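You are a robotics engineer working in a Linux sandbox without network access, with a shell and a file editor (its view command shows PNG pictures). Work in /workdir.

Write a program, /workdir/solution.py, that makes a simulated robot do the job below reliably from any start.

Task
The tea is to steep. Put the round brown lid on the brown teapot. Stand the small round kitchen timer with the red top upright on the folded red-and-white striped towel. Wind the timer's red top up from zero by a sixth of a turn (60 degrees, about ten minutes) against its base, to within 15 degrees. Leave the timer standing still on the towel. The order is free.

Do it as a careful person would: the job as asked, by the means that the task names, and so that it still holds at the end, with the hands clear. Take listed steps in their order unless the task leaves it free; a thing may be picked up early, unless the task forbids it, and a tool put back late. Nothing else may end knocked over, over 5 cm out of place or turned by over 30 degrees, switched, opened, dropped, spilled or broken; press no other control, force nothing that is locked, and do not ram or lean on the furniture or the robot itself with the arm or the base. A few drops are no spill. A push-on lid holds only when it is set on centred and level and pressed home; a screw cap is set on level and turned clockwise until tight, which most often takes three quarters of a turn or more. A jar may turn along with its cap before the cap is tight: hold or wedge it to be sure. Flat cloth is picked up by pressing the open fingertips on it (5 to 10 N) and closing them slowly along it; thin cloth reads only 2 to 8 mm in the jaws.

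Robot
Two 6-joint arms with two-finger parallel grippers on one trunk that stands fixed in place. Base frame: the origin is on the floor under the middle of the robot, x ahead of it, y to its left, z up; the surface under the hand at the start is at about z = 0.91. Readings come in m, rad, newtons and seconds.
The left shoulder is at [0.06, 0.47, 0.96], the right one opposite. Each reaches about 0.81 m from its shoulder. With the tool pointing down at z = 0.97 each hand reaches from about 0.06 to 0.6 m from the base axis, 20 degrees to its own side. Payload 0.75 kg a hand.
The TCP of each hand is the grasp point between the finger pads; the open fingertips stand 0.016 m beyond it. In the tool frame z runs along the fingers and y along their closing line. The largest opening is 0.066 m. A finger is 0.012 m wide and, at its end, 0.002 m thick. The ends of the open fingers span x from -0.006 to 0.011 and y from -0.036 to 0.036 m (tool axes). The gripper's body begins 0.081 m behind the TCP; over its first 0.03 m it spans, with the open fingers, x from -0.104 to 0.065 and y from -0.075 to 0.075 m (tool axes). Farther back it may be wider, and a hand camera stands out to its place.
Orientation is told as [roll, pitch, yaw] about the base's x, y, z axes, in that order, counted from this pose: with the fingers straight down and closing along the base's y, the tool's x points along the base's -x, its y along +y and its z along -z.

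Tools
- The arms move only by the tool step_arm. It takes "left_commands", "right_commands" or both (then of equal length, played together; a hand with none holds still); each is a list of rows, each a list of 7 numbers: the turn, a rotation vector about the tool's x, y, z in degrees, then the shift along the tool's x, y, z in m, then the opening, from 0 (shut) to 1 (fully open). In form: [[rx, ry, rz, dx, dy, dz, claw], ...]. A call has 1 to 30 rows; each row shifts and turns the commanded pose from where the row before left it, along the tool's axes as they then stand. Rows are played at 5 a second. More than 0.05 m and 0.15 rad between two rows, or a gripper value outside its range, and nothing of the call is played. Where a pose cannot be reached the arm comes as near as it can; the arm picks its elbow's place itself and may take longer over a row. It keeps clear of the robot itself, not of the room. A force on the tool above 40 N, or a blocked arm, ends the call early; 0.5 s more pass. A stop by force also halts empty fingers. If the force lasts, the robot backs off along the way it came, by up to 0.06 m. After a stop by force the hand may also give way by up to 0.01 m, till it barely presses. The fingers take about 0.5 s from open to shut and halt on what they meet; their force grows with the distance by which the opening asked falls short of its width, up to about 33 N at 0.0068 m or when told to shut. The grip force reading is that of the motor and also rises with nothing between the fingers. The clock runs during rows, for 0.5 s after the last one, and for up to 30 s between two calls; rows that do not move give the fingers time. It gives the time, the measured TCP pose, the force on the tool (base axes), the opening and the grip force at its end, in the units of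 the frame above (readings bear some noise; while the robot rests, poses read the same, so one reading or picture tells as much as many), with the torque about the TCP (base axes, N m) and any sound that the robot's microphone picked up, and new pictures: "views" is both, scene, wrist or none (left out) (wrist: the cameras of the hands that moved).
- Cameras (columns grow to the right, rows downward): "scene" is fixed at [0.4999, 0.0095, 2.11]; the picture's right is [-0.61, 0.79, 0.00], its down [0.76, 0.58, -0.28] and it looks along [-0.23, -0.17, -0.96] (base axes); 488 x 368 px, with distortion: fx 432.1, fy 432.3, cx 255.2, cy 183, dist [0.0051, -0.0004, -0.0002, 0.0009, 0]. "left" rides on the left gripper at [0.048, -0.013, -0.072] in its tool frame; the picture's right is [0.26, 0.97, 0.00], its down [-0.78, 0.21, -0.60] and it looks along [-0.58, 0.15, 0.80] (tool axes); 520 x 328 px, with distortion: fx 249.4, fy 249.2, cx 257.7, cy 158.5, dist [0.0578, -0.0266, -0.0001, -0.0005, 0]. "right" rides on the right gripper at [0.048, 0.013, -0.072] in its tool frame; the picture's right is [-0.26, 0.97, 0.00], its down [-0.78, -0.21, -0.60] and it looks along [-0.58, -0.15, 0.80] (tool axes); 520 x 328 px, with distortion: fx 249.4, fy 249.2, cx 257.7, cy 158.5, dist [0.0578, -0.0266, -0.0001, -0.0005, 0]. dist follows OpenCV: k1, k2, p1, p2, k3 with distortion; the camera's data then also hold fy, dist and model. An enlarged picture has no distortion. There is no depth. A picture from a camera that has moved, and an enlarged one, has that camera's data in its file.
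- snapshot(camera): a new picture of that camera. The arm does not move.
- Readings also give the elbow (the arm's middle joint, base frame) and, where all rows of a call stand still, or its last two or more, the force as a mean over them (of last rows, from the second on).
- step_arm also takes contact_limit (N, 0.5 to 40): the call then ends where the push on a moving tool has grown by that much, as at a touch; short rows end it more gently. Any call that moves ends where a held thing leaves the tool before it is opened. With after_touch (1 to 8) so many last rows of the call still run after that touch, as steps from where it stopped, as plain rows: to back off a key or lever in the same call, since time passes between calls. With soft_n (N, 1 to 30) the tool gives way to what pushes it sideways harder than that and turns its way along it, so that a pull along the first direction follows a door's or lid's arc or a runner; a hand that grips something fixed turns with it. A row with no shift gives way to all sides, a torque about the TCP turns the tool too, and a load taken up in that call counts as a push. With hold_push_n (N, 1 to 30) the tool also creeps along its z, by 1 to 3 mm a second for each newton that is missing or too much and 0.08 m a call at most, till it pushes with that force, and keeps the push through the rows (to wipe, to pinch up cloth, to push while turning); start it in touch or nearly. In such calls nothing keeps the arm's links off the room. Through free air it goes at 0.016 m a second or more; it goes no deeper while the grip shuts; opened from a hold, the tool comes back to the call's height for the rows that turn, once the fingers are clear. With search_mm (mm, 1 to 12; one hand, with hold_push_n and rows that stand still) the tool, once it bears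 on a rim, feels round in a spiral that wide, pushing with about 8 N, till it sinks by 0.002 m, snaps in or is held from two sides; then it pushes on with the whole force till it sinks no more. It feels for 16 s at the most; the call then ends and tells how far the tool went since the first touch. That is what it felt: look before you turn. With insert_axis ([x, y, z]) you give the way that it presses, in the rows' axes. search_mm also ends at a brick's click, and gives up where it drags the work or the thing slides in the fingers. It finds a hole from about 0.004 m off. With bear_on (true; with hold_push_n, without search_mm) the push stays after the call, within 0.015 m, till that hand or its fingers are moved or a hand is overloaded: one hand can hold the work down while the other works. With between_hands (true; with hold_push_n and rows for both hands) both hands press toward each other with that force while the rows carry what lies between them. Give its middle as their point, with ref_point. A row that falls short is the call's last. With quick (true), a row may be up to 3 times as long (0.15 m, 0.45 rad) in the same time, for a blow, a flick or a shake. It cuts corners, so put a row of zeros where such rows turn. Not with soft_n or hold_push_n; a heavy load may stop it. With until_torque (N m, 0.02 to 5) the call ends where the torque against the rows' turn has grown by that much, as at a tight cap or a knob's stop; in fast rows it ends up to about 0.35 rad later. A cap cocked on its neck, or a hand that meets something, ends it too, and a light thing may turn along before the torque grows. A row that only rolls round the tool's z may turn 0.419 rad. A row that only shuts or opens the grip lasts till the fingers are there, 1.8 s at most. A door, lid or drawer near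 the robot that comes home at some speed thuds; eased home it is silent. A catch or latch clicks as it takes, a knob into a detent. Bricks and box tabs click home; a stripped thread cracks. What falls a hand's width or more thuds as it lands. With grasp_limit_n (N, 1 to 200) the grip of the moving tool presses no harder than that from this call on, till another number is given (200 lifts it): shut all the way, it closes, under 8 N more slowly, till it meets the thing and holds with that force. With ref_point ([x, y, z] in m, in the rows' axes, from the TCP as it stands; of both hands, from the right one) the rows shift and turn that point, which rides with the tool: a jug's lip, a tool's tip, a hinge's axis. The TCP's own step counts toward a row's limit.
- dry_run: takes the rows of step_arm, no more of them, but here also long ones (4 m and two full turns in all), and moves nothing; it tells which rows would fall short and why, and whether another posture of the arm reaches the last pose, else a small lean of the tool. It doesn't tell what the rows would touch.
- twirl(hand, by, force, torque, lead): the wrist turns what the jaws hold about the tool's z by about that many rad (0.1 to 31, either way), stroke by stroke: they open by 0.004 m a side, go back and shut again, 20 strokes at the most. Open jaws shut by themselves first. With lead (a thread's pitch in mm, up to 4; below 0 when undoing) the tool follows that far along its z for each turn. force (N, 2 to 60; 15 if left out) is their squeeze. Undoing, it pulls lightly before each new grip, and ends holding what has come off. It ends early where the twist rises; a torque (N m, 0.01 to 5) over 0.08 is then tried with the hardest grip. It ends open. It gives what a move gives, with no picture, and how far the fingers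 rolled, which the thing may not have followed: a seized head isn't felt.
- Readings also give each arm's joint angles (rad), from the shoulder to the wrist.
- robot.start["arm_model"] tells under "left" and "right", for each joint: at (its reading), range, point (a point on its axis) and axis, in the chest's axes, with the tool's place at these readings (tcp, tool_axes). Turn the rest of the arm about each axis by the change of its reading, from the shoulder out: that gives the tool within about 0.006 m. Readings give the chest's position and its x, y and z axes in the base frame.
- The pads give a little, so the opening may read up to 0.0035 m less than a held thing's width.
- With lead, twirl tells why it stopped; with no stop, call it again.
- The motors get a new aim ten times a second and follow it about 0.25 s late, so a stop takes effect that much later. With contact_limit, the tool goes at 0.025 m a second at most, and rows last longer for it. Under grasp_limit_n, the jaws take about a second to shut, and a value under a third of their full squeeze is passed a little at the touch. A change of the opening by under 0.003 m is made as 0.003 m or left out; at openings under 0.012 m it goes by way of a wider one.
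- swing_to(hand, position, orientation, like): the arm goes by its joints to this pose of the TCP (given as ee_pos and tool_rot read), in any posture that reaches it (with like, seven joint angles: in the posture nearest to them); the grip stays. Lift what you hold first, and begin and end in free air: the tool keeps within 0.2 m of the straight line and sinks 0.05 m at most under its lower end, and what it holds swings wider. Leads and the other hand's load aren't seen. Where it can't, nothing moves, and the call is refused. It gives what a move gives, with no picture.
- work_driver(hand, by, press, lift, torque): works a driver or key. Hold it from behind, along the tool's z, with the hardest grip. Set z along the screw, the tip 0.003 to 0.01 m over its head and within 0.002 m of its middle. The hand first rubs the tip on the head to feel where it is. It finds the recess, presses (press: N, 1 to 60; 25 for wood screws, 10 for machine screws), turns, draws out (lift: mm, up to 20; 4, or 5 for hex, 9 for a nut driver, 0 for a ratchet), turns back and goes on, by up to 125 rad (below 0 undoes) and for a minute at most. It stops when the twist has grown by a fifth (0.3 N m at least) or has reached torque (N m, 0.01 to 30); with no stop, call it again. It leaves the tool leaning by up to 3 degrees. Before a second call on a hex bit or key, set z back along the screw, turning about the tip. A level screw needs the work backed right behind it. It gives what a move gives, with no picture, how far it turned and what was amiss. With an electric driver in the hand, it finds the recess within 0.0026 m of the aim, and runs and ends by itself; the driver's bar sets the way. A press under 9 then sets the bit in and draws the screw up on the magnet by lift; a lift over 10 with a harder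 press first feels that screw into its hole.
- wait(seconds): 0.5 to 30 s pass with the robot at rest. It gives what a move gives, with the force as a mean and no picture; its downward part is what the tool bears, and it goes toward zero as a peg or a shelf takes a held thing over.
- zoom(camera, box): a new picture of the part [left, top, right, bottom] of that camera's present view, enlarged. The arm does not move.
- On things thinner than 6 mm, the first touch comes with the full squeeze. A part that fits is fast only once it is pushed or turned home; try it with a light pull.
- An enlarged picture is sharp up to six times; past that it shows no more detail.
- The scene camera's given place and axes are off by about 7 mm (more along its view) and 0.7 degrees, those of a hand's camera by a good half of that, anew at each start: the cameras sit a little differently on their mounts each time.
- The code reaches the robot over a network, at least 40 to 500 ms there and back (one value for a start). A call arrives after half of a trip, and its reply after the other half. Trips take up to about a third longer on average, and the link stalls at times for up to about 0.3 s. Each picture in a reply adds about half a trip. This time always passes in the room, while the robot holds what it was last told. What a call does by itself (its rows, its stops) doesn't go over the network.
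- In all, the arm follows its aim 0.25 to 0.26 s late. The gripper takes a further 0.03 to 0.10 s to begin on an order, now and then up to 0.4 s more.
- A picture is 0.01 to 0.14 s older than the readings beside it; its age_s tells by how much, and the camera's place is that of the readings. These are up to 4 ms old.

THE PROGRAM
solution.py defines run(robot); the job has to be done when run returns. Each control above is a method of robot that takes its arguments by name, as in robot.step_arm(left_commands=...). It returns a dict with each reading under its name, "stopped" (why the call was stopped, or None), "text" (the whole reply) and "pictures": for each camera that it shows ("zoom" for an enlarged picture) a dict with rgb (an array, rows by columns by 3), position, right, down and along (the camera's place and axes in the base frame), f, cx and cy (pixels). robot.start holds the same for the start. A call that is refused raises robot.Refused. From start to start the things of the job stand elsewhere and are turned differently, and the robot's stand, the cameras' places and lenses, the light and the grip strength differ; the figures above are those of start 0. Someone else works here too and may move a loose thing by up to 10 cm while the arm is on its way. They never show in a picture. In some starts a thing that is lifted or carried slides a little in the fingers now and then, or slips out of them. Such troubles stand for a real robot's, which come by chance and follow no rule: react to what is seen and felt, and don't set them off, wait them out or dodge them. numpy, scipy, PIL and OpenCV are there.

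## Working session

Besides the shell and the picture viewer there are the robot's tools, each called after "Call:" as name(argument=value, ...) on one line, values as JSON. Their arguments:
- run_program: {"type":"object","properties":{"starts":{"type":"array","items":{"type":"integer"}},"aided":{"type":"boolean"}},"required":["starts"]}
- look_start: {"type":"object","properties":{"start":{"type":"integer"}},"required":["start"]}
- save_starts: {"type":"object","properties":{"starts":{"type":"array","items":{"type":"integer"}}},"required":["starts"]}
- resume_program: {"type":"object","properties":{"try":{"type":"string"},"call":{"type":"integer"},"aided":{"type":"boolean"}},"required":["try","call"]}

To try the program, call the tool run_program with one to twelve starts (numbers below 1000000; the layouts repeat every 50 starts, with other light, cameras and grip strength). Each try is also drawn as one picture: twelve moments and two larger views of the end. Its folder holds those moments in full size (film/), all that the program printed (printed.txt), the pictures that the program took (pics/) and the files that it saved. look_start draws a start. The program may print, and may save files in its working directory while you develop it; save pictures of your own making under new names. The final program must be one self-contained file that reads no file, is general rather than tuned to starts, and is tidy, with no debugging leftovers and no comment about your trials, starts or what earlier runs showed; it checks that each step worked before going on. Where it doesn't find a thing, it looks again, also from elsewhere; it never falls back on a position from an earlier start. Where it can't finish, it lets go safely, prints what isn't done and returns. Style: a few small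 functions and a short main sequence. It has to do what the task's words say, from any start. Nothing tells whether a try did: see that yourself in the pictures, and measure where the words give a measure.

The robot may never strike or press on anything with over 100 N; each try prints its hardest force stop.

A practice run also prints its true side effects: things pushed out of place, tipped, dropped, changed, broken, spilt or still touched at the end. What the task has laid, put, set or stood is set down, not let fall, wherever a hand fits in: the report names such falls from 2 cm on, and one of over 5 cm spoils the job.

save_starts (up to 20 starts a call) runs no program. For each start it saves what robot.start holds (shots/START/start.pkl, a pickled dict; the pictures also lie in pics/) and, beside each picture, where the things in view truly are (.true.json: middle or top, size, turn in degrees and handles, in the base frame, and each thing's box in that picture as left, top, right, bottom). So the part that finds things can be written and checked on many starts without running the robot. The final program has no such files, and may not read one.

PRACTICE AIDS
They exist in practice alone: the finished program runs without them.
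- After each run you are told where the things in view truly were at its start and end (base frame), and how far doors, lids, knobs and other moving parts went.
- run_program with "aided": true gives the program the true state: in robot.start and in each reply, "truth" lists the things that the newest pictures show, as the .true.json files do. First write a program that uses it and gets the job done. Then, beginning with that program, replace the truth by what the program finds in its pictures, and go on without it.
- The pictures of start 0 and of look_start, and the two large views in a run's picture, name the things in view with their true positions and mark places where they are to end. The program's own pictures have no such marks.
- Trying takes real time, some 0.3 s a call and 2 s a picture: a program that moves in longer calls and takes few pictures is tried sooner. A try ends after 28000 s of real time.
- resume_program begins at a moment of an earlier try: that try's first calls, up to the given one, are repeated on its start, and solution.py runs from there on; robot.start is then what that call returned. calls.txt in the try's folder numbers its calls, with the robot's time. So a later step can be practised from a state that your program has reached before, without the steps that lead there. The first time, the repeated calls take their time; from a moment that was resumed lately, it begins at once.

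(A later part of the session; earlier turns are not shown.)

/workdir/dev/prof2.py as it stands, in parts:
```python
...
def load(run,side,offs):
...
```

Call:
run_program(starts=[40,41,42,43,44,45,46,47,48,49])

```text
start 40: the program ran to its end; ended at 189 s after 127 calls; force stops 0; side effects: none; picture: runs/029_start40/film.png
truly, at the start (base frame, m): teapot lid middle [0.34, -0.206, 0.93], turned -133.0 degrees; teapot middle [0.595, -0.014, 0.969], turned -94.0 degrees; kitchen timer middle [0.314, 0.364, 0.927], turned -35.0 degrees; folded tea towel middle [0.399, 0.09, 0.918], turned -92.0 degrees; dial middle [0.314, 0.364, 0.958], turned to 0.0 degrees (shut 0.0, open 355.0); measuring jug middle [0.575, 0.385, 0.982], turned -130.0 degrees; mug middle [0.551, -0.501, 0.772], turned 29.0 degrees
truly, at the end (base frame, m): teapot lid middle [0.593, -0.018, 1.039], turned -176.0 degrees; teapot middle [0.595, -0.014, 0.969], turned -94.0 degrees; kitchen timer middle [0.403, 0.094, 0.944], turned -65.0 degrees; folded tea towel middle [0.399, 0.09, 0.918], turned -92.0 degrees; dial middle [0.403, 0.094, 0.974], turned to 60.9 degrees (shut 0.0, open 355.0); mug middle [0.4, 0.681, 0.965], turned -90.0 degrees; measuring jug middle [0.575, 0.385, 0.982], turned -130.0 degrees
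truly, parts that move: dial turns from 0 (shut) to 355 (open) degrees: 0 at the start, 0 to 67.2 on the way, 60.9 at the end; spray bottle trigger turns from 0 (shut) to 20 (open) degrees: -0 at the start, -0 to -0 on the way, -0 at the end; kettle switch turns from 0 (shut) to 14 (open) degrees: 0 at the start, 0 to 0 on the way, 0 at the end

start 41: the program ran to its end; ended at 125 s after 96 calls; force stops 0; side effects: none; picture: runs/029_start41/film.png
truly, at the start (base frame, m): teapot lid middle [0.448, -0.27, 0.93], turned -80.0 degrees; teapot middle [0.631, -0.177, 0.969], turned 68.0 degrees; kitchen timer middle [0.341, 0.278, 0.927], turned 142.0 degrees; folded tea towel middle [0.381, 0.047, 0.918], turned -102.0 degrees; dial middle [0.341, 0.278, 0.958], turned to 0.0 degrees (shut 0.0, open 355.0)
truly, at the end (base frame, m): teapot lid middle [0.631, -0.173, 1.039], turned -86.0 degrees; teapot middle [0.631, -0.177, 0.969], turned 68.0 degrees; kitchen timer middle [0.381, 0.056, 0.944], turned 123.0 degrees; folded tea towel middle [0.381, 0.047, 0.918], turned -102.0 degrees; dial middle [0.381, 0.056, 0.974], turned to 61.0 degrees (shut 0.0, open 355.0); measuring jug middle [0.625, 0.335, 0.982], turned -130.0 degrees
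truly, parts that move: dial turns from 0 (shut) to 355 (open) degrees: 0 at the start, 0 to 67.9 on the way, 61 at the end; wide unit top drawer slides from 0 (shut) to 420 (open) mm: 0 at the start, 0 to 0 on the way, 0 at the end; kettle switch turns from 0 (shut) to 14 (open) degrees: 0 at the start, 0 to 0 on the way, 0 at the end

start 42: the program ran to its end; ended at 259 s after 158 calls; force stops 0; side effects: none; picture: runs/029_start42/film.png
truly, at the start (base frame, m): teapot lid middle [0.39, -0.194, 0.93], turned -107.0 degrees; teapot middle [0.62, -0.194, 0.969], turned 90.0 degrees; kitchen timer middle [0.259, 0.198, 0.927], turned -92.0 degrees; folded tea towel middle [0.385, -0.005, 0.918], turned 80.0 degrees; dial middle [0.259, 0.198, 0.958], turned to 0.0 degrees (shut 0.0, open 355.0); measuring jug middle [0.575, 0.285, 0.982], turned -130.0 degrees
truly, at the end (base frame, m): teapot lid middle [0.62, -0.191, 1.039], turned -110.0 degrees; teapot middle [0.621, -0.194, 0.969], turned 91.0 degrees; kitchen timer middle [0.386, -0.005, 0.944], turned -84.0 degrees; folded tea towel middle [0.385, -0.005, 0.918], turned 80.0 degrees; dial middle [0.386, -0.005, 0.974], turned to 52.3 degrees (shut 0.0, open 355.0); measuring jug middle [0.575, 0.285, 0.982], turned -130.0 degrees
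truly, parts that move: dial turns from 0 (shut) to 355 (open) degrees: 0 at the start, 0 to 67.4 on the way, 52.3 at the end; wide unit top drawer slides from 0 (shut) to 420 (open) mm: 0 at the start, 0 to 0 on the way, 0 at the end

start 43: the program ran to its end; ended at 134 s after 94 calls; force stops 0; side effects: none; picture: runs/029_start43/film.png
truly, at the start (base frame, m): teapot lid middle [0.52, -0.14, 0.93], turned -108.0 degrees; teapot middle [0.67, -0.094, 0.969], turned 90.0 degrees; kitchen timer middle [0.392, 0.373, 0.927], turned 128.0 degrees; folded tea towel middle [0.43, 0.099, 0.918], turned -158.0 degrees; dial middle [0.392, 0.373, 0.958], turned to 0.0 degrees (shut 0.0, open 355.0); measuring jug middle [0.625, 0.385, 0.982], turned -130.0 degrees
truly, at the end (base frame, m): teapot lid middle [0.67, -0.091, 1.039], turned -135.0 degrees; teapot middle [0.67, -0.094, 0.969], turned 90.0 degrees; kitchen timer middle [0.425, 0.103, 0.944], turned 100.0 degrees; folded tea towel middle [0.43, 0.099, 0.918], turned -158.0 degrees; dial middle [0.425, 0.103, 0.974], turned to 61.1 degrees (shut 0.0, open 355.0); mug middle [0.45, 0.681, 0.965], turned -90.0 degrees; measuring jug middle [0.625, 0.385, 0.982], turned -130.0 degrees
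truly, parts that move: dial turns from 0 (shut) to 355 (open) degrees: 0 at the start, 0 to 66.6 on the way, 61.1 at the end; kettle switch turns from 0 (shut) to 14 (open) degrees: 0 at the start, 0 to 0 on the way, 0 at the end; kettle lid turns from 0 (shut) to 82 (open) degrees: -0 at the start, -0 to -0 on the way, -0 at the end

start 44: the program ran to its end; ended at 165 s after 115 calls; force stops 0; side effects: none; picture: runs/029_start44/film.png
truly, at the start (base frame, m): teapot lid middle [0.468, -0.324, 0.93], turned -107.0 degrees; teapot middle [0.689, -0.218, 0.969], turned -98.0 degrees; kitchen timer middle [0.354, 0.237, 0.927], turned -56.0 degrees; folded tea towel middle [0.425, 0.037, 0.918], turned 133.0 degrees; dial middle [0.354, 0.237, 0.958], turned to 0.0 degrees (shut 0.0, open 355.0); measuring jug middle [0.625, 0.285, 0.982], turned -130.0 degrees
truly, at the end (base frame, m): teapot lid middle [0.688, -0.223, 1.039], turned -110.0 degrees; teapot middle [0.689, -0.218, 0.969], turned -98.0 degrees; kitchen timer middle [0.422, 0.046, 0.944], turned -66.0 degrees; folded tea towel middle [0.425, 0.037, 0.918], turned 133.0 degrees; dial middle [0.422, 0.046, 0.974], turned to 63.5 degrees (shut 0.0, open 355.0); mug middle [0.45, 0.581, 0.965], turned -90.0 degrees
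truly, parts that move: dial turns from 0 (shut) to 355 (open) degrees: 0 at the start, 0 to 69.8 on the way, 63.5 at the end; wide unit top drawer slides from 0 (shut) to 420 (open) mm: 0 at the start, 0 to 0 on the way, 0 at the end; kettle switch turns from 0 (shut) to 14 (open) degrees: 0 at the start, 0 to 0 on the way, 0 at the end

start 45: the program ran to its end; ended at 136 s after 88 calls; force stops 0; side effects: none; picture: runs/029_start45/film.png
truly, at the start (base frame, m): teapot lid middle [0.32, -0.086, 0.93], turned -30.0 degrees; teapot middle [0.612, -0.127, 0.969], turned -92.0 degrees; kitchen timer middle [0.351, 0.353, 0.927], turned -30.0 degrees; folded tea towel middle [0.394, 0.113, 0.918], turned 58.0 degrees; dial middle [0.351, 0.353, 0.958], turned to 0.0 degrees (shut 0.0, open 355.0); measuring jug middle [0.575, 0.385, 0.982], turned -130.0 degrees; mug middle [0.551, -0.501, 0.772], turned 29.0 degrees
truly, at the end (base frame, m): teapot lid middle [0.611, -0.131, 1.039], turned -63.0 degrees; teapot middle [0.612, -0.127, 0.969], turned -92.0 degrees; kitchen timer middle [0.389, 0.117, 0.944], turned -62.0 degrees; folded tea towel middle [0.394, 0.113, 0.918], turned 58.0 degrees; dial middle [0.389, 0.117, 0.974], turned to 55.5 degrees (shut 0.0, open 355.0); measuring jug middle [0.575, 0.385, 0.982], turned -130.0 degrees
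truly, parts that move: dial turns from 0 (shut) to 355 (open) degrees: 0 at the start, 0 to 62.1 on the way, 55.5 at the end; kettle switch turns from 0 (shut) to 14 (open) degrees: 0 at the start, 0 to 0 on the way, 0 at the end

start 46: the program ran to its end; ended at 128 s after 96 calls; force stops 0; side effects: none; picture: runs/029_start46/film.png
truly, at the start (base frame, m): teapot lid middle [0.414, -0.203, 0.93], turned -169.0 degrees; teapot middle [0.62, -0.144, 0.969], turned 90.0 degrees; kitchen timer middle [0.387, 0.35, 0.927], turned 14.0 degrees; folded tea towel middle [0.411, 0.035, 0.918], turned -88.0 degrees; dial middle [0.387, 0.35, 0.958], turned to 0.0 degrees (shut 0.0, open 355.0); measuring jug middle [0.575, 0.335, 0.982], turned -130.0 degrees; cereal bowl middle [0.69, 0.16, 0.944], turned -90.0 degrees
truly, at the end (base frame, m): teapot lid middle [0.62, -0.143, 1.039], turned 175.0 degrees; teapot middle [0.62, -0.144, 0.969], turned 90.0 degrees; kitchen timer middle [0.408, 0.037, 0.944], turned -18.0 degrees; folded tea towel middle [0.411, 0.035, 0.918], turned -88.0 degrees; dial middle [0.408, 0.037, 0.974], turned to 61.1 degrees (shut 0.0, open 355.0); measuring jug middle [0.575, 0.335, 0.982], turned -130.0 degrees
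truly, parts that move: dial turns from 0 (shut) to 355 (open) degrees: 0 at the start, 0 to 66.2 on the way, 61.1 at the end; kettle switch turns from 0 (shut) to 14 (open) degrees: 0 at the start, 0 to 0 on the way, 0 at the end; kettle lid turns from 0 (shut) to 82 (open) degrees: -0 at the start, -0 to -0 on the way, -0 at the end

start 47: the program ran to its end; ended at 258 s after 151 calls; force stops 0; side effects: none; picture: runs/029_start47/film.png
truly, at the start (base frame, m): teapot lid middle [0.516, -0.285, 0.93], turned 90.0 degrees; teapot middle [0.691, -0.228, 0.969], turned 91.0 degrees; kitchen timer middle [0.443, 0.255, 0.927], turned -51.0 degrees; folded tea towel middle [0.443, 0.048, 0.918], turned -149.0 degrees; dial middle [0.443, 0.255, 0.958], turned to 0.0 degrees (shut 0.0, open 355.0); measuring jug middle [0.625, 0.285, 0.982], turned -130.0 degrees
truly, at the end (base frame, m): teapot lid middle [0.69, -0.226, 1.039], turned 80.0 degrees; teapot middle [0.691, -0.228, 0.969], turned 91.0 degrees; kitchen timer middle [0.441, 0.048, 0.944], turned -71.0 degrees; folded tea towel middle [0.443, 0.048, 0.918], turned -149.0 degrees; dial middle [0.441, 0.048, 0.974], turned to 58.6 degrees (shut 0.0, open 355.0); mug middle [0.45, 0.581, 0.965], turned -90.0 degrees
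truly, parts that move: dial turns from 0 (shut) to 355 (open) degrees: 0 at the start, 0 to 66 on the way, 58.6 at the end; wide unit top drawer slides from 0 (shut) to 420 (open) mm: 0 at the start, 0 to 0 on the way, 0 at the end; outlet reset button slides from 0 (shut) to 3 (open) mm: 3 at the start, 3 to 3 on the way, 3 at the end

start 48: the program ran to its end; ended at 124 s after 96 calls; force stops 0; side effects: none; picture: runs/029_start48/film.png
truly, at the start (base frame, m): teapot lid middle [0.564, -0.21, 0.93], turned -2.0 degrees; teapot middle [0.72, -0.144, 0.969], turned 90.0 degrees; kitchen timer middle [0.365, 0.194, 0.927], turned -172.0 degrees; folded tea towel middle [0.445, 0.036, 0.918], turned 70.0 degrees; dial middle [0.365, 0.194, 0.958], turned to 0.0 degrees (shut 0.0, open 355.0)
truly, at the end (base frame, m): teapot lid middle [0.717, -0.141, 1.039], turned -23.0 degrees; teapot middle [0.72, -0.144, 0.969], turned 90.0 degrees; kitchen timer middle [0.444, 0.034, 0.944], turned 177.0 degrees; folded tea towel middle [0.445, 0.036, 0.918], turned 70.0 degrees; dial middle [0.444, 0.034, 0.974], turned to 61.1 degrees (shut 0.0, open 355.0); mug middle [0.5, 0.631, 0.965], turned -90.0 degrees
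truly, parts that move: dial turns from 0 (shut) to 355 (open) degrees: 0 at the start, 0 to 66.1 on the way, 61.1 at the end; wide unit top drawer slides from 0 (shut) to 420 (open) mm: 0 at the start, 0 to 0 on the way, 0 at the end

start 49: the program ran to its end; ended at 362 s after 228 calls; force stops 0; side effects: none; picture: runs/029_start49/film.png
truly, at the start (base frame, m): teapot lid middle [0.333, -0.2, 0.93], turned -35.0 degrees; teapot middle [0.594, -0.197, 0.969], turned -102.0 degrees; kitchen timer middle [0.311, 0.139, 0.927], turned 176.0 degrees; folded tea towel middle [0.491, 0.067, 0.918], turned 84.0 degrees; dial middle [0.311, 0.139, 0.958], turned to 0.0 degrees (shut 0.0, open 355.0); measuring jug middle [0.575, 0.285, 0.982], turned -130.0 degrees
truly, at the end (base frame, m): teapot lid middle [0.594, -0.199, 1.039], turned -52.0 degrees; teapot middle [0.594, -0.197, 0.969], turned -102.0 degrees; kitchen timer middle [0.492, 0.069, 0.944], turned 173.0 degrees; folded tea towel middle [0.491, 0.067, 0.918], turned 84.0 degrees; dial middle [0.492, 0.069, 0.974], turned to 53.5 degrees (shut 0.0, open 355.0); measuring jug middle [0.575, 0.285, 0.982], turned -130.0 degrees
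truly, parts that move: dial turns from 0 (shut) to 355 (open) degrees: 0 at the start, 0 to 67.1 on the way, 53.5 at the end; kettle switch turns from 0 (shut) to 14 (open) degrees: 0 at the start, 0 to 0 on the way, 0 at the end; wide unit top drawer slides from 0 (shut) to 420 (open) mm: 0 at the start, 0 to 0 on the way, 0 at the end
```

```bash
cd /workdir && ls runs/029_start49; for d in runs/029_*; do echo "== $d printed: [$(cat $d/printed.txt)]"; grep -inE "left the tool|stopped|thud|refus|short" $d/calls.txt | cut -c1-200; done; head -30 runs/029_start49/calls.txt | cut -c1-200
```

```text
calls.txt
film
film.png
pics
printed.txt
solution.py
== runs/029_start40 printed: []
== runs/029_start41 printed: []
== runs/029_start42 printed: []
== runs/029_start43 printed: []
== runs/029_start44 printed: []
== runs/029_start45 printed: []
== runs/029_start46 printed: []
== runs/029_start47 printed: []
== runs/029_start48 printed: []
== runs/029_start49 printed: []
1 2.3 s swing_to
2 4.4 s swing_to
3 4.7 s snapshot
4 8.2 s step_arm
5 9.2 s step_arm
6 11.3 s step_arm
7 12.3 s step_arm
8 15.6 s step_arm
9 16.7 s step_arm
10 18.4 s step_arm
11 19.4 s step_arm
12 22.3 s step_arm
13 24.3 s step_arm
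14 25.4 s step_arm
15 27.1 s step_arm
16 28.6 s step_arm
17 29.6 s step_arm
18 30.9 s step_arm
19 32.1 s step_arm
20 33.9 s step_arm
21 34.2 s snapshot
22 37.4 s step_arm
23 40.6 s step_arm
24 41.6 s step_arm
25 42.2 s snapshot
26 43.9 s step_arm
27 44.9 s step_arm
28 46.0 s step_arm
29 47.4 s step_arm
30 47.7 s snapshot
```

View /workdir/runs/029_start49/film.png

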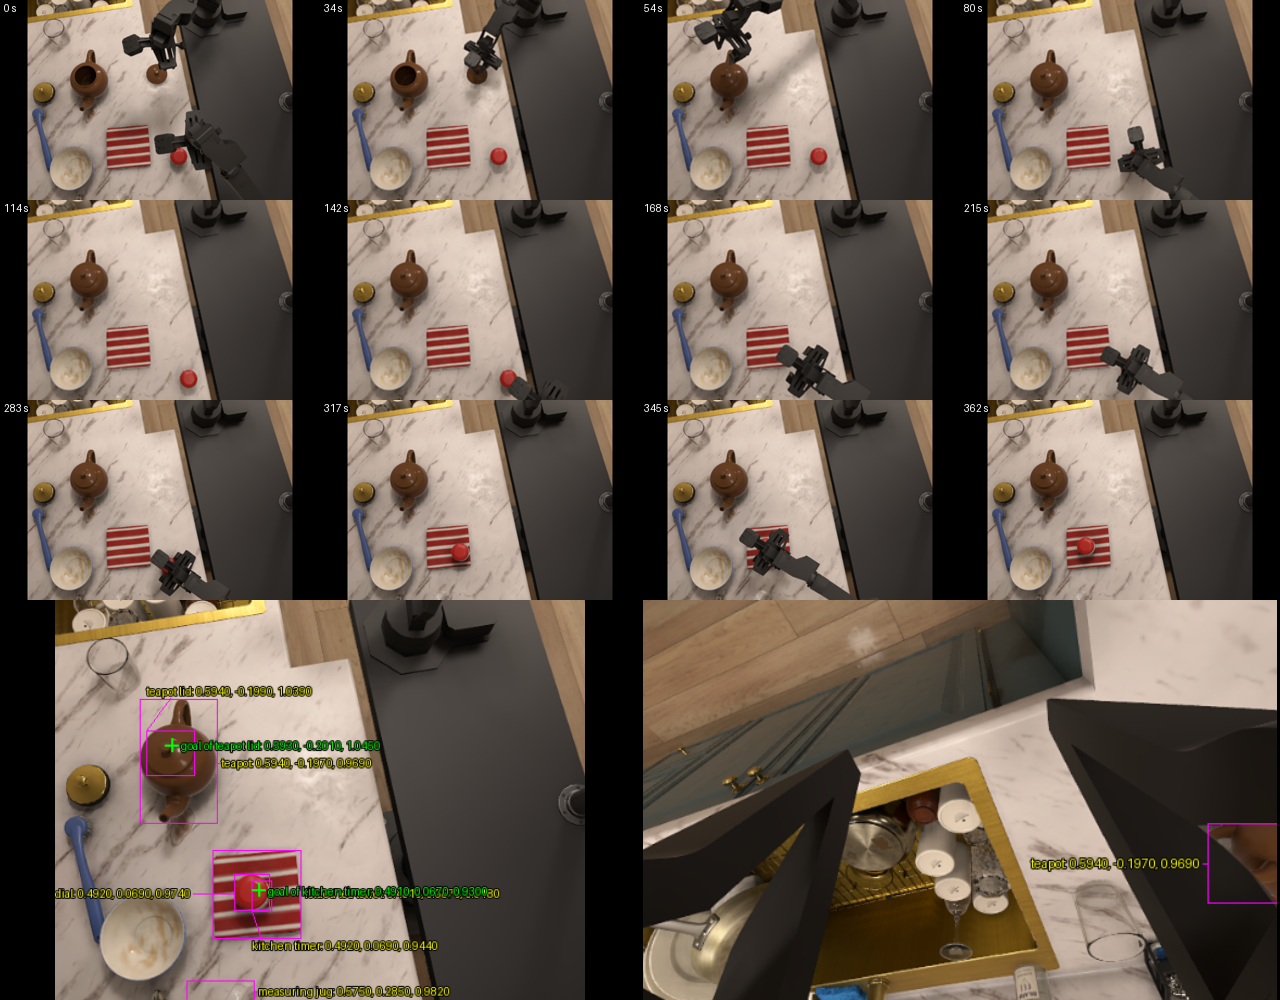

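```bash
cd /workdir && cat > /tmp/seq.py <<'E'
import glob,itertools
for d in sorted(glob.glob('runs/02[89]_*')):
    L=[l.split() for l in open(d+'/calls.txt')]
    out=[]
    for k,g in itertools.groupby(L,key=lambda l:l[3]):
        g=list(g)
        out.append({'step_arm':f'{len(g)}','swing_to':'P'*len(g),'snapshot':f'S{g[0][0]}'+'+'*(len(g)-1),'zoom':'z'}[k])
    print(d[5:],' '.join(out))
E
python3 /tmp/seq.py; ls runs/029_start49/pics | tr '\n' ' ' | cut -c1-1500
```

```text
028_start136 PP S3 16 S20 4 P S26 16 S43 3 S47 3 S51 3 P S56+ 19 z 2 z 2 z 3 z 1 P S90 14 S105 3 S109 3 S113 3 P S118
028_start137 PP S3 16 S20 3 S24 6 S31 3 P S36+ 18 z 2 z 2 z 3 z 1 P S69 14 S84 3 S88 3 S92 3 P S97
028_start138 PP S3 16 S20 4 P S26 16 S43 3 S47 5 S53 3 P S58+ 19 z 2 z 2 z 1 P S88 14 S103 3 S107 6 S114 3 P S119
028_start139 PP S3 16 S20 3 S24 5 S30 3 P S35+ 17 z 2 z 2 z 3 z 1 P S67 14 S82 3 S86 4 S91 3 P S96
029_start40 PP S3 16 S20 3 S24 15 P S41 16 S58 3 S62 3 S66 3 P S71+ 17 z 2 z 1 P S96 14 S111 3 S115 6 S122 3 P S127
029_start41 PP S3 16 S20 3 S24 3 S28 3 P S33+ 17 z 2 z 2 z 3 z 1 P S65 14 S80 3 S84 6 S91 3 P S96
029_start42 PP S3 5 P S10 16 S27 4 P S33 16 S50 3 S54 3 S58 3 P S63+ 17 z 2 z 1 P S88 16 S105 4 P S111+ 6 z 2 z 2 z 1 P S128 14 S143 3 S147 5 S153 3 P S158
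029_start43 PP S3 17 S21 3 S25 3 S29 3 P S34+ 17 z 2 z 2 z 3 z 1 P S66 14 S81 3 S85 3 S89 3 P S94
029_start44 PP S3 18 S22 4 P S28 16 S45 3 S49 5 S55 3 P S60+ 17 z 2 z 1 P S85 14 S100 3 S104 5 S110 3 P S115
029_start45 PP S3 17 S21 3 S25 4 S30 3 P S35+ 17 z 2 z 1 P S60 14 S75 3 S79 3 S83 3 P S88
029_start46 PP S3 16 S20 3 S24 7 S32 3 P S37+ 17 z 2 z 1 P S62 17 S80 3 S84 6 S91 3 P S96
029_start47 PP S3 5 P S10 16 S27 3 S31 5 S37 3 P S42+ 17 z 2 z 2 z 1 P S70 14 S85 4 P S91+ 6 z 2 z 13 z 2 z 1 P S122 14 S137 3 S141 4 S146 3 P S151
029_start48 PP S3 5 P S10 17 S28 3 S32 4 S37 3 P S42+ 18 z 2 z 1 P S68 14 S83 3 S87 3 S91 3 P S96
029_start49 PP S3 17 S21 3 S25 4 S30 3 P S35+ 17 z 2 z 1 P S60 10 P S72+ 6 z 2 z 1 P S86 15 S102 5 P S109+ 6 z 2 z 2 z 3 z 2 z 13 z 2 z 2 z 3 z 2 z 1 P S160 14 S175 5 P S182+ 6 z 2 z 1 P S196 14 S211 3 S215 7 S223 3 P S228
000_left.json 000_left.png 000_right.json 000_right.png 000_scene.json 000_scene.png 003_scene.json 003_scene.png 005_right.json 005_right.png 008_right.json 008_right.png 010_right.json 010_right.png 013_right.json 013_right.png 017_right.json 017_right.png 026_scene.json 026_scene.png 030_right.json 030_right.png 031_scene.json 031_scene.png 037_scene.json 037_scene.png 043_scene.json 043_scene.png 044_scene.json 044_scene.png 046_left.json 046_left.png 049_left.json 049_left.png 051_left.json 051_left.png 067_zoom.json 067_zoom.png 071_zoom.json 071_zoom.png 074_scene.json 074_scene.png 076_left.json 076_left.png 079_left.json 079_left.png 081_left.json 081_left.png 085_left.json 085_left.png 089_scene.json 089_scene.png 090_scene.json 090_scene.png 092_left.json 092_left.png 095_left.json 095_left.png 098_zoom.json 098_zoom.png 102_zoom.json 102_zoom.png 105_scene.json 105_scene.png 107_left.json 107_left.png 110_left.json 110_left.png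 112_left.json 112_left.png 115_left.json 115_left.png 124_scene.json 124_scene.png 132_scene.json 132_scene.png 133_scene.json 133_scene.png 135_left.json 135_left.png 137_left.json 137_left.png 141_zoom.json 141_zoom.png 144_zoom.json 144_zoom.png 148_zoom.json 148_zoom.png 153_zoom.json 153_zoom.png 156_zoom.json 156_zoom.png 158_left.json 158_left.png 172_zoom.json 172_zoom.png 175_zoom.json 175_zoom.png 179_zoom.json 179_zoom.png 183_zoom.json 183_zoom.png 187_zoom.json 187_zoom.png 190_scene.json 190_scene.png 192_left.json 192_left.pn
```

```bash
cd /workdir && sed -n 17,45p runs/029_start40/calls.txt | tr '\n' ';'; echo; ls runs/029_start40/pics | grep png | head -24 | tr '\n' ' '; ls runs/029_start40/film
```

```text
17 26.8 s step_arm;18 27.9 s step_arm;19 29.6 s step_arm;20 29.9 s snapshot;21 32.9 s step_arm;22 36.5 s step_arm;23 37.4 s step_arm;24 37.9 s snapshot;25 39.4 s step_arm;26 40.4 s step_arm;27 41.3 s step_arm;28 42.3 s step_arm;29 43.6 s step_arm;30 44.8 s step_arm;31 48.6 s step_arm;32 50.1 s step_arm;33 51.0 s step_arm;34 52.6 s step_arm;35 53.8 s step_arm;36 55.2 s step_arm;37 56.7 s step_arm;38 58.7 s step_arm;39 60.5 s step_arm;40 62.7 s swing_to;41 62.9 s snapshot;42 65.9 s step_arm;43 66.8 s step_arm;44 68.8 s step_arm;45 69.7 s step_arm;
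000_left.png 000_right.png 000_scene.png 003_scene.png 005_right.png 008_right.png 010_right.png 013_right.png 017_right.png 024_scene.png 028_right.png 029_scene.png 040_right.png 050_scene.png 052_right.png 055_right.png 057_right.png 060_right.png 064_right.png 071_scene.png 075_right.png 076_scene.png 080_scene.png 086_scene.png 00_0s.png
01_15s.png
02_36s.png
03_50s.png
04_63s.png
05_80s.png
06_97s.png
07_109s.png
08_122s.png
09_146s.png
10_175s.png
11_189s.png
```

View /workdir/runs/029_start40/film.png

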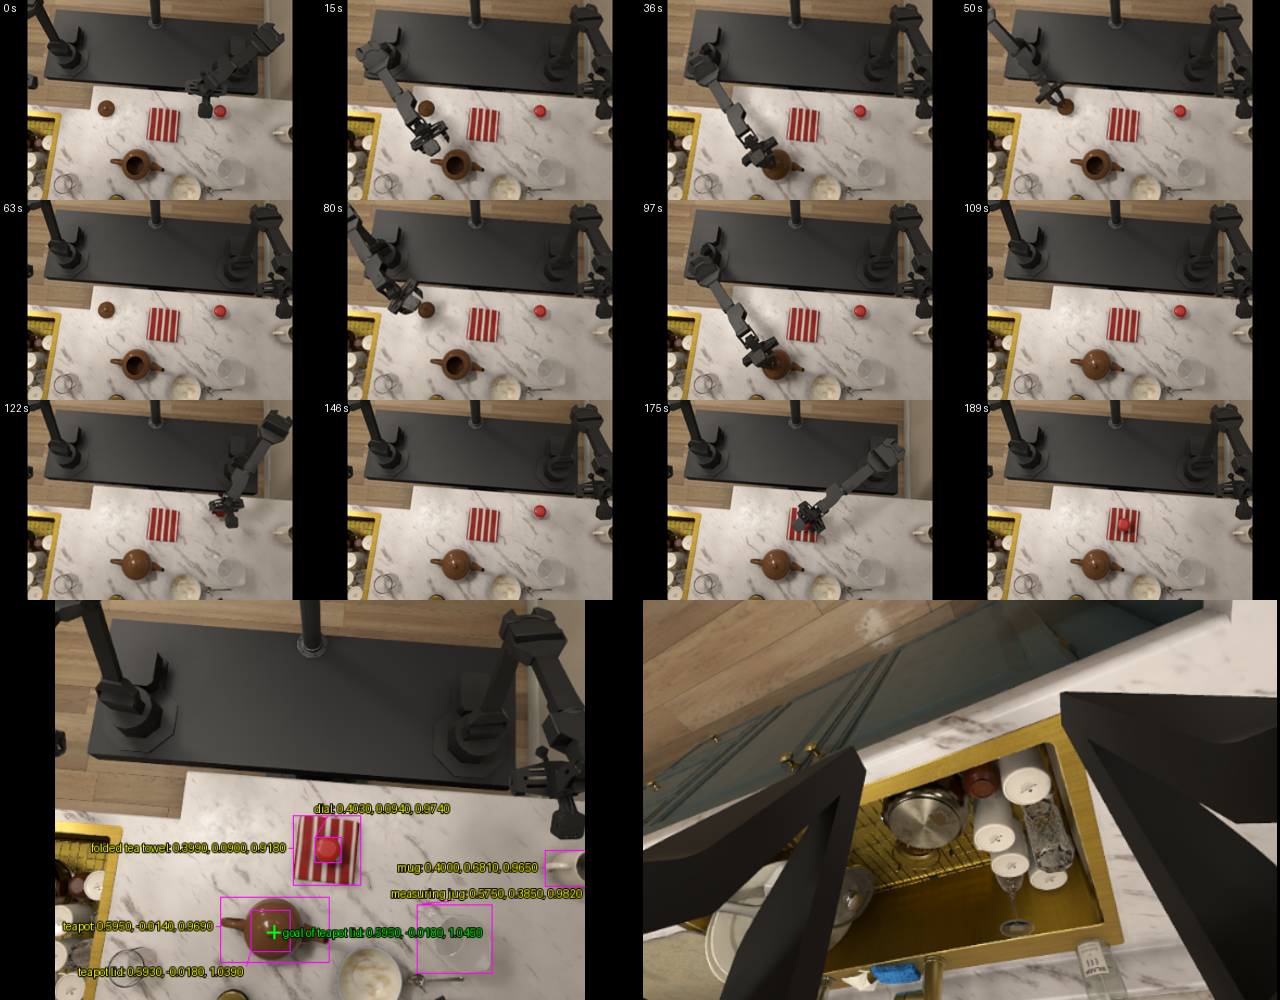

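```bash
cd /workdir && cmp solution.py dev/main.py && cat > solution.py <<'E'
def run(robot):
    s = robot.start
    print("stopped:", s["stopped"])
    print([l for l in s["text"].split("\n") if "heard" in l])
    print({k: s[k] for k in s if any(w in k for w in ("ee_pos", "gap", "wrist_force"))})
    r = robot.snapshot(camera="scene")
    print([(t["name"], t["centre"], t["tilt"]) for t in r["truth"] if t["name"] in ("teapot lid", "teapot", "kitchen timer")])
E
```

```text
(no output)
```

Call:
resume_program(try="029_start40", call=29, aided=true)

```text
start 40: the program ran to its end; ended at 44 s after 1 calls; force stops 0; side effects: teapot lid is still touched; picture: runs/030_start40/film.png
truly, at the start (base frame, m): teapot lid middle [0.34, -0.206, 0.93], turned -133.0 degrees; teapot middle [0.595, -0.014, 0.969], turned -94.0 degrees; kitchen timer middle [0.314, 0.364, 0.927], turned -35.0 degrees; folded tea towel middle [0.399, 0.09, 0.918], turned -92.0 degrees; dial middle [0.314, 0.364, 0.958], turned to 0.0 degrees (shut 0.0, open 355.0); measuring jug middle [0.575, 0.385, 0.982], turned -130.0 degrees; mug middle [0.551, -0.501, 0.772], turned 29.0 degrees
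truly, at the end (base frame, m): teapot lid middle [0.594, -0.019, 1.039], turned -156.0 degrees; teapot middle [0.595, -0.014, 0.969], turned -94.0 degrees; kitchen timer middle [0.314, 0.364, 0.927], turned -35.0 degrees; folded tea towel middle [0.399, 0.09, 0.918], turned -92.0 degrees; dial middle [0.314, 0.364, 0.958], turned to 0.0 degrees (shut 0.0, open 355.0); sink stopper middle [0.785, -0.1, 0.938], turned -90.0 degrees; dish brush middle [0.8, 0.08, 0.93], turned -84.0 degrees; cereal bowl middle [0.69, 0.21, 0.944], turned -90.0 degrees; mug middle [0.4, 0.681, 0.965], turned -90.0 degrees; dish soap middle [0.925, 0.005, 1.022], turned -90.0 degrees; tumbler middle [0.7, -0.33, 0.956], turned -90.0 degrees; spray bottle middle [0.915, 0.115, 1.045], turned -70.0 degrees; spray bottle trigger middle [0.902, 0.149, 1.135], turned to -0.0 degrees (shut 0.0, open 20.0); steel scourer middle [0.919, -0.142, 0.97]; steel scourer middle [0.92, -0.192, 1.01]; sponge caddy middle [0.921, -0.177, 0.954], turned -90.0 degrees
truly, parts that move: dial turns from 0 (shut) to 355 (open) degrees: 0 at the start, 0 to 0 on the way, 0 at the end; spray bottle trigger turns from 0 (shut) to 20 (open) degrees: -0 at the start, -0 to -0 on the way, -0 at the end
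stopped: None
[]
{'left_ee_pos': [0.2514, 0.4987, 1.1568], 'left_wrist_force': [2.4, 0.2, 0.0], 'left_finger_gap': 0.066, 'right_ee_pos': [0.5968, -0.0309, 1.0671], 'right_wrist_force': [18.4, 15.4, 21.7], 'right_finger_gap': 0.0182}
[('teapot lid', [0.594, -0.019, 1.039], 0), ('teapot', [0.595, -0.014, 0.969], 0), ('kitchen timer', [0.314, 0.364, 0.927], 0)]
```

Call:
resume_program(try="029_start44", call=23, aided=true)

```text
start 44: the program ran to its end; ended at 35 s after 1 calls; force stops 0; side effects: none; picture: runs/031_start44/film.png
truly, at the start (base frame, m): teapot lid middle [0.468, -0.324, 0.93], turned -107.0 degrees; teapot middle [0.689, -0.218, 0.969], turned -98.0 degrees; kitchen timer middle [0.354, 0.237, 0.927], turned -56.0 degrees; folded tea towel middle [0.425, 0.037, 0.918], turned 133.0 degrees; dial middle [0.354, 0.237, 0.958], turned to 0.0 degrees (shut 0.0, open 355.0); measuring jug middle [0.625, 0.285, 0.982], turned -130.0 degrees
truly, at the end (base frame, m): teapot lid middle [0.47, -0.325, 0.93], turned -91.0 degrees; teapot middle [0.689, -0.218, 0.969], turned -98.0 degrees; kitchen timer middle [0.354, 0.237, 0.927], turned -56.0 degrees; folded tea towel middle [0.425, 0.037, 0.918], turned 133.0 degrees; dial middle [0.354, 0.237, 0.958], turned to 0.0 degrees (shut 0.0, open 355.0); mug middle [0.45, 0.581, 0.965], turned -90.0 degrees; tumbler middle [0.75, -0.43, 0.956], turned -90.0 degrees; wide unit top drawer middle [0.496, -0.108, 0.729], slid to 0.0 (shut 0.0, open 0.42); mug middle [0.601, -0.601, 0.772], turned 29.0 degrees; sink stopper middle [0.835, -0.2, 0.938], turned -90.0 degrees; short glass middle [0.677, -0.608, 0.754], turned -60.0 degrees
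truly, parts that move: dial turns from 0 (shut) to 355 (open) degrees: 0 at the start, 0 to 0 on the way, 0 at the end; wide unit top drawer slides from 0 (shut) to 420 (open) mm: 0 at the start, 0 to 0 on the way, 0 at the end
stopped: stopped in row 6 (right hand): the held thing left the tool; the commanded pose is now the measured one
[]
{'left_ee_pos': [0.2518, 0.499, 1.1565], 'left_wrist_force': [0.0, -1.2, 0.1], 'left_finger_gap': 0.066, 'right_ee_pos': [0.4646, -0.3227, 1.0377], 'right_wrist_force': [-0.4, 2.7, -0.7], 'right_finger_gap': 0.0}
[('teapot lid', [0.47, -0.325, 0.93], 0), ('teapot', [0.689, -0.218, 0.969], 0), ('kitchen timer', [0.354, 0.237, 0.927], 0)]
```

Call:
resume_program(try="029_start42", call=28, aided=true)

```text
start 42: the program ran to its end; ended at 51 s after 1 calls; force stops 0; side effects: teapot lid was dropped, not set down; picture: runs/032_start42/film.png
truly, at the start (base frame, m): teapot lid middle [0.39, -0.194, 0.93], turned -107.0 degrees; teapot middle [0.62, -0.194, 0.969], turned 90.0 degrees; kitchen timer middle [0.259, 0.198, 0.927], turned -92.0 degrees; folded tea towel middle [0.385, -0.005, 0.918], turned 80.0 degrees; dial middle [0.259, 0.198, 0.958], turned to 0.0 degrees (shut 0.0, open 355.0); measuring jug middle [0.575, 0.285, 0.982], turned -130.0 degrees
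truly, at the end (base frame, m): teapot lid middle [0.412, -0.268, 0.93], turned -105.0 degrees; teapot middle [0.62, -0.194, 0.969], turned 90.0 degrees; kitchen timer middle [0.259, 0.198, 0.927], turned -92.0 degrees; folded tea towel middle [0.385, -0.005, 0.918], turned 80.0 degrees; dial middle [0.259, 0.198, 0.958], turned to 0.0 degrees (shut 0.0, open 355.0); mug middle [0.4, 0.581, 0.965], turned -90.0 degrees; tumbler middle [0.7, -0.43, 0.956], turned -90.0 degrees; sink stopper middle [0.785, -0.2, 0.938], turned -90.0 degrees; measuring jug middle [0.575, 0.285, 0.982], turned -130.0 degrees
truly, parts that move: dial turns from 0 (shut) to 355 (open) degrees: 0 at the start, 0 to 0 on the way, 0 at the end
stopped: stopped in row 10 (right hand): the held thing left the tool; the commanded pose is now the measured one
[]
{'left_ee_pos': [0.2521, 0.4983, 1.1572], 'left_wrist_force': [2.2, -0.6, 3.4], 'left_finger_gap': 0.066, 'right_ee_pos': [0.4097, -0.2657, 1.1047], 'right_wrist_force': [-0.3, 2.8, 0.5], 'right_finger_gap': 0.0}
[('teapot lid', [0.412, -0.268, 0.93], 0), ('teapot', [0.62, -0.194, 0.969], 0), ('kitchen timer', [0.259, 0.198, 0.927], 0)]
```

Call:
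resume_program(try="029_start42", call=106, aided=true)

```text
start 42: the program ran to its end; ended at 176 s after 1 calls; force stops 0; side effects: timer/top is still touched; picture: runs/033_start42/film.png
truly, at the start (base frame, m): teapot lid middle [0.39, -0.194, 0.93], turned -107.0 degrees; teapot middle [0.62, -0.194, 0.969], turned 90.0 degrees; kitchen timer middle [0.259, 0.198, 0.927], turned -92.0 degrees; folded tea towel middle [0.385, -0.005, 0.918], turned 80.0 degrees; dial middle [0.259, 0.198, 0.958], turned to 0.0 degrees (shut 0.0, open 355.0); measuring jug middle [0.575, 0.285, 0.982], turned -130.0 degrees
truly, at the end (base frame, m): teapot lid middle [0.62, -0.191, 1.039], turned -110.0 degrees; teapot middle [0.621, -0.194, 0.969], turned 91.0 degrees; kitchen timer middle [0.256, 0.198, 0.97], turned -92.0 degrees; folded tea towel middle [0.385, -0.005, 0.918], turned 80.0 degrees; dial middle [0.256, 0.198, 1.001], turned to 62.5 degrees (shut 0.0, open 355.0); measuring jug middle [0.575, 0.285, 0.982], turned -130.0 degrees; mug middle [0.4, 0.581, 0.965], turned -90.0 degrees; teaspoon middle [0.688, 0.275, 0.917], turned -86.0 degrees; cereal bowl middle [0.69, 0.11, 0.944], turned -90.0 degrees
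truly, parts that move: dial turns from 0 (shut) to 355 (open) degrees: 0 at the start, 0 to 67.4 on the way, 62.5 at the end; kitchen scale tare button slides from 0 (shut) to 2 (open) mm: -0 at the start, -0 to -0 on the way, -0 at the end
stopped: None
[]
{'left_ee_pos': [0.2561, 0.2011, 1.0074], 'left_wrist_force': [-0.2, -2.2, -12.2], 'left_finger_gap': 0.0605, 'right_ee_pos': [0.2511, -0.4985, 1.1571], 'right_wrist_force': [0.6, 0.7, -0.6], 'right_finger_gap': 0.0655}
[('teapot lid', [0.62, -0.191, 1.039], 0), ('teapot', [0.621, -0.194, 0.969], 0), ('kitchen timer', [0.256, 0.198, 0.97], 0)]
```

Call:
resume_program(try="029_start47", call=86, aided=true)

```text
start 47: the program ran to its end; ended at 150 s after 1 calls; force stops 0; side effects: none; picture: runs/034_start47/film.png
truly, at the start (base frame, m): teapot lid middle [0.516, -0.285, 0.93], turned 90.0 degrees; teapot middle [0.691, -0.228, 0.969], turned 91.0 degrees; kitchen timer middle [0.443, 0.255, 0.927], turned -51.0 degrees; folded tea towel middle [0.443, 0.048, 0.918], turned -149.0 degrees; dial middle [0.443, 0.255, 0.958], turned to 0.0 degrees (shut 0.0, open 355.0); measuring jug middle [0.625, 0.285, 0.982], turned -130.0 degrees
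truly, at the end (base frame, m): teapot lid middle [0.69, -0.226, 1.039], turned 80.0 degrees; teapot middle [0.691, -0.228, 0.969], turned 91.0 degrees; kitchen timer middle [0.444, 0.251, 0.927], turned -51.0 degrees; folded tea towel middle [0.443, 0.048, 0.918], turned -149.0 degrees; dial middle [0.444, 0.251, 0.958], turned to 58.8 degrees (shut 0.0, open 355.0); measuring jug middle [0.625, 0.285, 0.982], turned -130.0 degrees; teaspoon middle [0.738, 0.275, 0.917], turned -86.0 degrees; cereal bowl middle [0.74, 0.11, 0.944], turned -90.0 degrees; mug middle [0.45, 0.581, 0.965], turned -90.0 degrees; kettle middle [0.88, 0.307, 1.024], turned -90.0 degrees
truly, parts that move: dial turns from 0 (shut) to 355 (open) degrees: 0 at the start, 0 to 64.7 on the way, 58.8 at the end; wide unit top drawer slides from 0 (shut) to 420 (open) mm: 0 at the start, 0 to 0 on the way, 0 at the end
stopped: stopped in row 3 (left hand): the held thing left the tool; the commanded pose is now the measured one
[]
{'left_ee_pos': [0.4421, 0.2518, 1.0163], 'left_wrist_force': [-2.8, -0.2, -1.8], 'left_finger_gap': 0.0, 'right_ee_pos': [0.2512, -0.4987, 1.1571], 'right_wrist_force': [1.2, -0.2, 3.3], 'right_finger_gap': 0.066}
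[('teapot lid', [0.69, -0.226, 1.039], 0), ('teapot', [0.691, -0.228, 0.969], 0), ('kitchen timer', [0.444, 0.251, 0.927], 0)]
```

Call:
resume_program(try="029_start49", call=104, aided=true)

```text
start 49: the program ran to its end; ended at 164 s after 1 calls; force stops 0; side effects: kitchen timer was let fall 4 cm into its place; picture: runs/035_start49/film.png
truly, at the start (base frame, m): teapot lid middle [0.333, -0.2, 0.93], turned -35.0 degrees; teapot middle [0.594, -0.197, 0.969], turned -102.0 degrees; kitchen timer middle [0.311, 0.139, 0.927], turned 176.0 degrees; folded tea towel middle [0.491, 0.067, 0.918], turned 84.0 degrees; dial middle [0.311, 0.139, 0.958], turned to 0.0 degrees (shut 0.0, open 355.0); measuring jug middle [0.575, 0.285, 0.982], turned -130.0 degrees
truly, at the end (base frame, m): teapot lid middle [0.594, -0.199, 1.039], turned -52.0 degrees; teapot middle [0.594, -0.197, 0.969], turned -102.0 degrees; kitchen timer middle [0.352, 0.169, 0.927], turned 165.0 degrees; folded tea towel middle [0.491, 0.067, 0.918], turned 84.0 degrees; dial middle [0.352, 0.169, 0.958], turned to 56.3 degrees (shut 0.0, open 355.0); measuring jug middle [0.575, 0.285, 0.982], turned -130.0 degrees; cereal bowl middle [0.69, 0.11, 0.944], turned -90.0 degrees; teaspoon middle [0.688, 0.275, 0.917], turned -86.0 degrees; kettle switch middle [0.733, 0.283, 0.948], turned to 0.0 degrees (shut 0.0, open 14.0); dish brush middle [0.8, -0.02, 0.93], turned -84.0 degrees
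truly, parts that move: dial turns from 0 (shut) to 355 (open) degrees: 0 at the start, 0 to 65 on the way, 56.3 at the end; kettle switch turns from 0 (shut) to 14 (open) degrees: 0 at the start, 0 to 0 on the way, 0 at the end
stopped: stopped in row 7 (left hand): the held thing left the tool; the commanded pose is now the measured one
[]
{'left_ee_pos': [0.4045, 0.1376, 1.0093], 'left_wrist_force': [1.2, -1.9, 1.3], 'left_finger_gap': 0.0, 'right_ee_pos': [0.2504, -0.4985, 1.1573], 'right_wrist_force': [0.5, -0.8, 0.3], 'right_finger_gap': 0.0655}
[('teapot lid', [0.594, -0.199, 1.039], 0), ('teapot', [0.594, -0.197, 0.969], 0), ('kitchen timer', [0.352, 0.169, 0.927], 0)]
```

Call:
resume_program(try="029_start49", call=177, aided=true)

```text
start 49: the program ran to its end; ended at 287 s after 1 calls; force stops 0; side effects: timer/top is still touched; picture: runs/036_start49/film.png
truly, at the start (base frame, m): teapot lid middle [0.333, -0.2, 0.93], turned -35.0 degrees; teapot middle [0.594, -0.197, 0.969], turned -102.0 degrees; kitchen timer middle [0.311, 0.139, 0.927], turned 176.0 degrees; folded tea towel middle [0.491, 0.067, 0.918], turned 84.0 degrees; dial middle [0.311, 0.139, 0.958], turned to 0.0 degrees (shut 0.0, open 355.0); measuring jug middle [0.575, 0.285, 0.982], turned -130.0 degrees
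truly, at the end (base frame, m): teapot lid middle [0.594, -0.199, 1.039], turned -52.0 degrees; teapot middle [0.594, -0.197, 0.969], turned -102.0 degrees; kitchen timer middle [0.489, 0.072, 0.968], turned 168.0 degrees; folded tea towel middle [0.491, 0.067, 0.918], turned 84.0 degrees; dial middle [0.488, 0.073, 0.998], turned to 60.6 degrees (shut 0.0, open 355.0); cereal bowl middle [0.69, 0.11, 0.944], turned -90.0 degrees; measuring jug middle [0.575, 0.285, 0.982], turned -130.0 degrees; teaspoon middle [0.688, 0.275, 0.917], turned -86.0 degrees; dish brush middle [0.8, -0.02, 0.93], turned -84.0 degrees; sink stopper middle [0.785, -0.2, 0.938], turned -90.0 degrees; kettle middle [0.83, 0.307, 1.024], turned -90.0 degrees; water bottle middle [0.915, 0.125, 1.016], turned -90.0 degrees; spray bottle middle [0.915, 0.015, 1.045], turned -70.0 degrees
truly, parts that move: dial turns from 0 (shut) to 355 (open) degrees: 0 at the start, 0 to 67.1 on the way, 60.6 at the end
stopped: None
[]
{'left_ee_pos': [0.4868, 0.0755, 1.0015], 'left_wrist_force': [-17.1, 15.6, -8.6], 'left_finger_gap': 0.0605, 'right_ee_pos': [0.2501, -0.4985, 1.1575], 'right_wrist_force': [-0.1, -0.8, 0.1], 'right_finger_gap': 0.0655}
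[('teapot lid', [0.594, -0.199, 1.039], 0), ('teapot', [0.594, -0.197, 0.969], 0), ('kitchen timer', [0.489, 0.072, 0.968], 2)]
```

```bash
cd /workdir && cp dev/main.py solution.py && cmp solution.py runs/029_start49/solution.py && echo "restored, identical to the tested program"
```

```text
restored, identical to the tested program
```

```bash
cd /workdir && sed -n 103,112p runs/029_start42/calls.txt | tr '\n' ';'; echo; sed -n 142,148p runs/029_start42/calls.txt | tr '\n' ';'; echo; sed -n 174,183p runs/029_start49/calls.txt | tr '\n' ';'; echo
cat > /tmp/mont.py <<'E'
import glob,json,numpy as np
from PIL import Image,ImageDraw
def crop(path,centre,half=0.3,size=256):
    c=json.load(open(path[:-3]+'json')); im=Image.open(path).convert('RGB')
    d=np.array(centre)-c['position']; z=d@c['along']
    u,v=c['cx']+c['f']*(d@c['right'])/z,c['cy']+c['f']*(d@c['down'])/z; r=c['f']*half/z
    return im.crop((int(u-r),int(v-r),int(u+r),int(v+r))).resize((size,size),Image.LANCZOS)
sheet=Image.new('RGB',(1280,3*256)); D=ImageDraw.Draw(sheet)
for i,s in enumerate(range(40,50)):
    p=sorted(glob.glob(f'runs/029_start{s}/pics/*_scene.png'))[-1]
    sheet.paste(crop(p,(0.53,-0.05,0.95)),(i%5*256,i//5*256)); D.text((i%5*256+4,i//5*256+4),f'{s} end',fill='cyan')
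def scenes(s):
    return sorted(glob.glob(f'runs/029_start{s}/pics/*_scene.png'))
def nth(s,call):
    snaps=[int(l.split()[0]) for l in open(f'runs/029_start{s}/calls.txt') if 'snapshot' in l]
    return scenes(s)[1+snaps.index(call)]
for i,(s,call,c) in enumerate([(42,88,(0.3,0.12,0.93)),(42,111,(0.3,0.12,0.93)),(49,160,(0.42,0.12,0.93)),(49,182,(0.42,0.12,0.93))]):
    sheet.paste(crop(nth(s,call),c,0.18),(i*256,512)); D.text((i*256+4,516),f'{s} call {call}',fill='cyan')
sheet.save('dev/final_sheet.png')
E
python3 /tmp/mont.py
```

```text
103 172.0 s step_arm;104 173.6 s step_arm;105 174.0 s snapshot;106 176.7 s step_arm;107 178.7 s step_arm;108 180.8 s step_arm;109 182.3 s step_arm;110 184.5 s swing_to;111 184.9 s snapshot;112 185.6 s snapshot;
142 235.7 s step_arm;143 236.0 s snapshot;144 237.8 s step_arm;145 240.9 s step_arm;146 242.0 s step_arm;147 242.7 s snapshot;148 244.1 s step_arm;
174 282.3 s step_arm;175 282.6 s snapshot;176 284.3 s step_arm;177 287.3 s step_arm;178 289.9 s step_arm;179 292.1 s step_arm;180 293.6 s step_arm;181 295.7 s swing_to;182 296.0 s snapshot;183 296.6 s snapshot;
```

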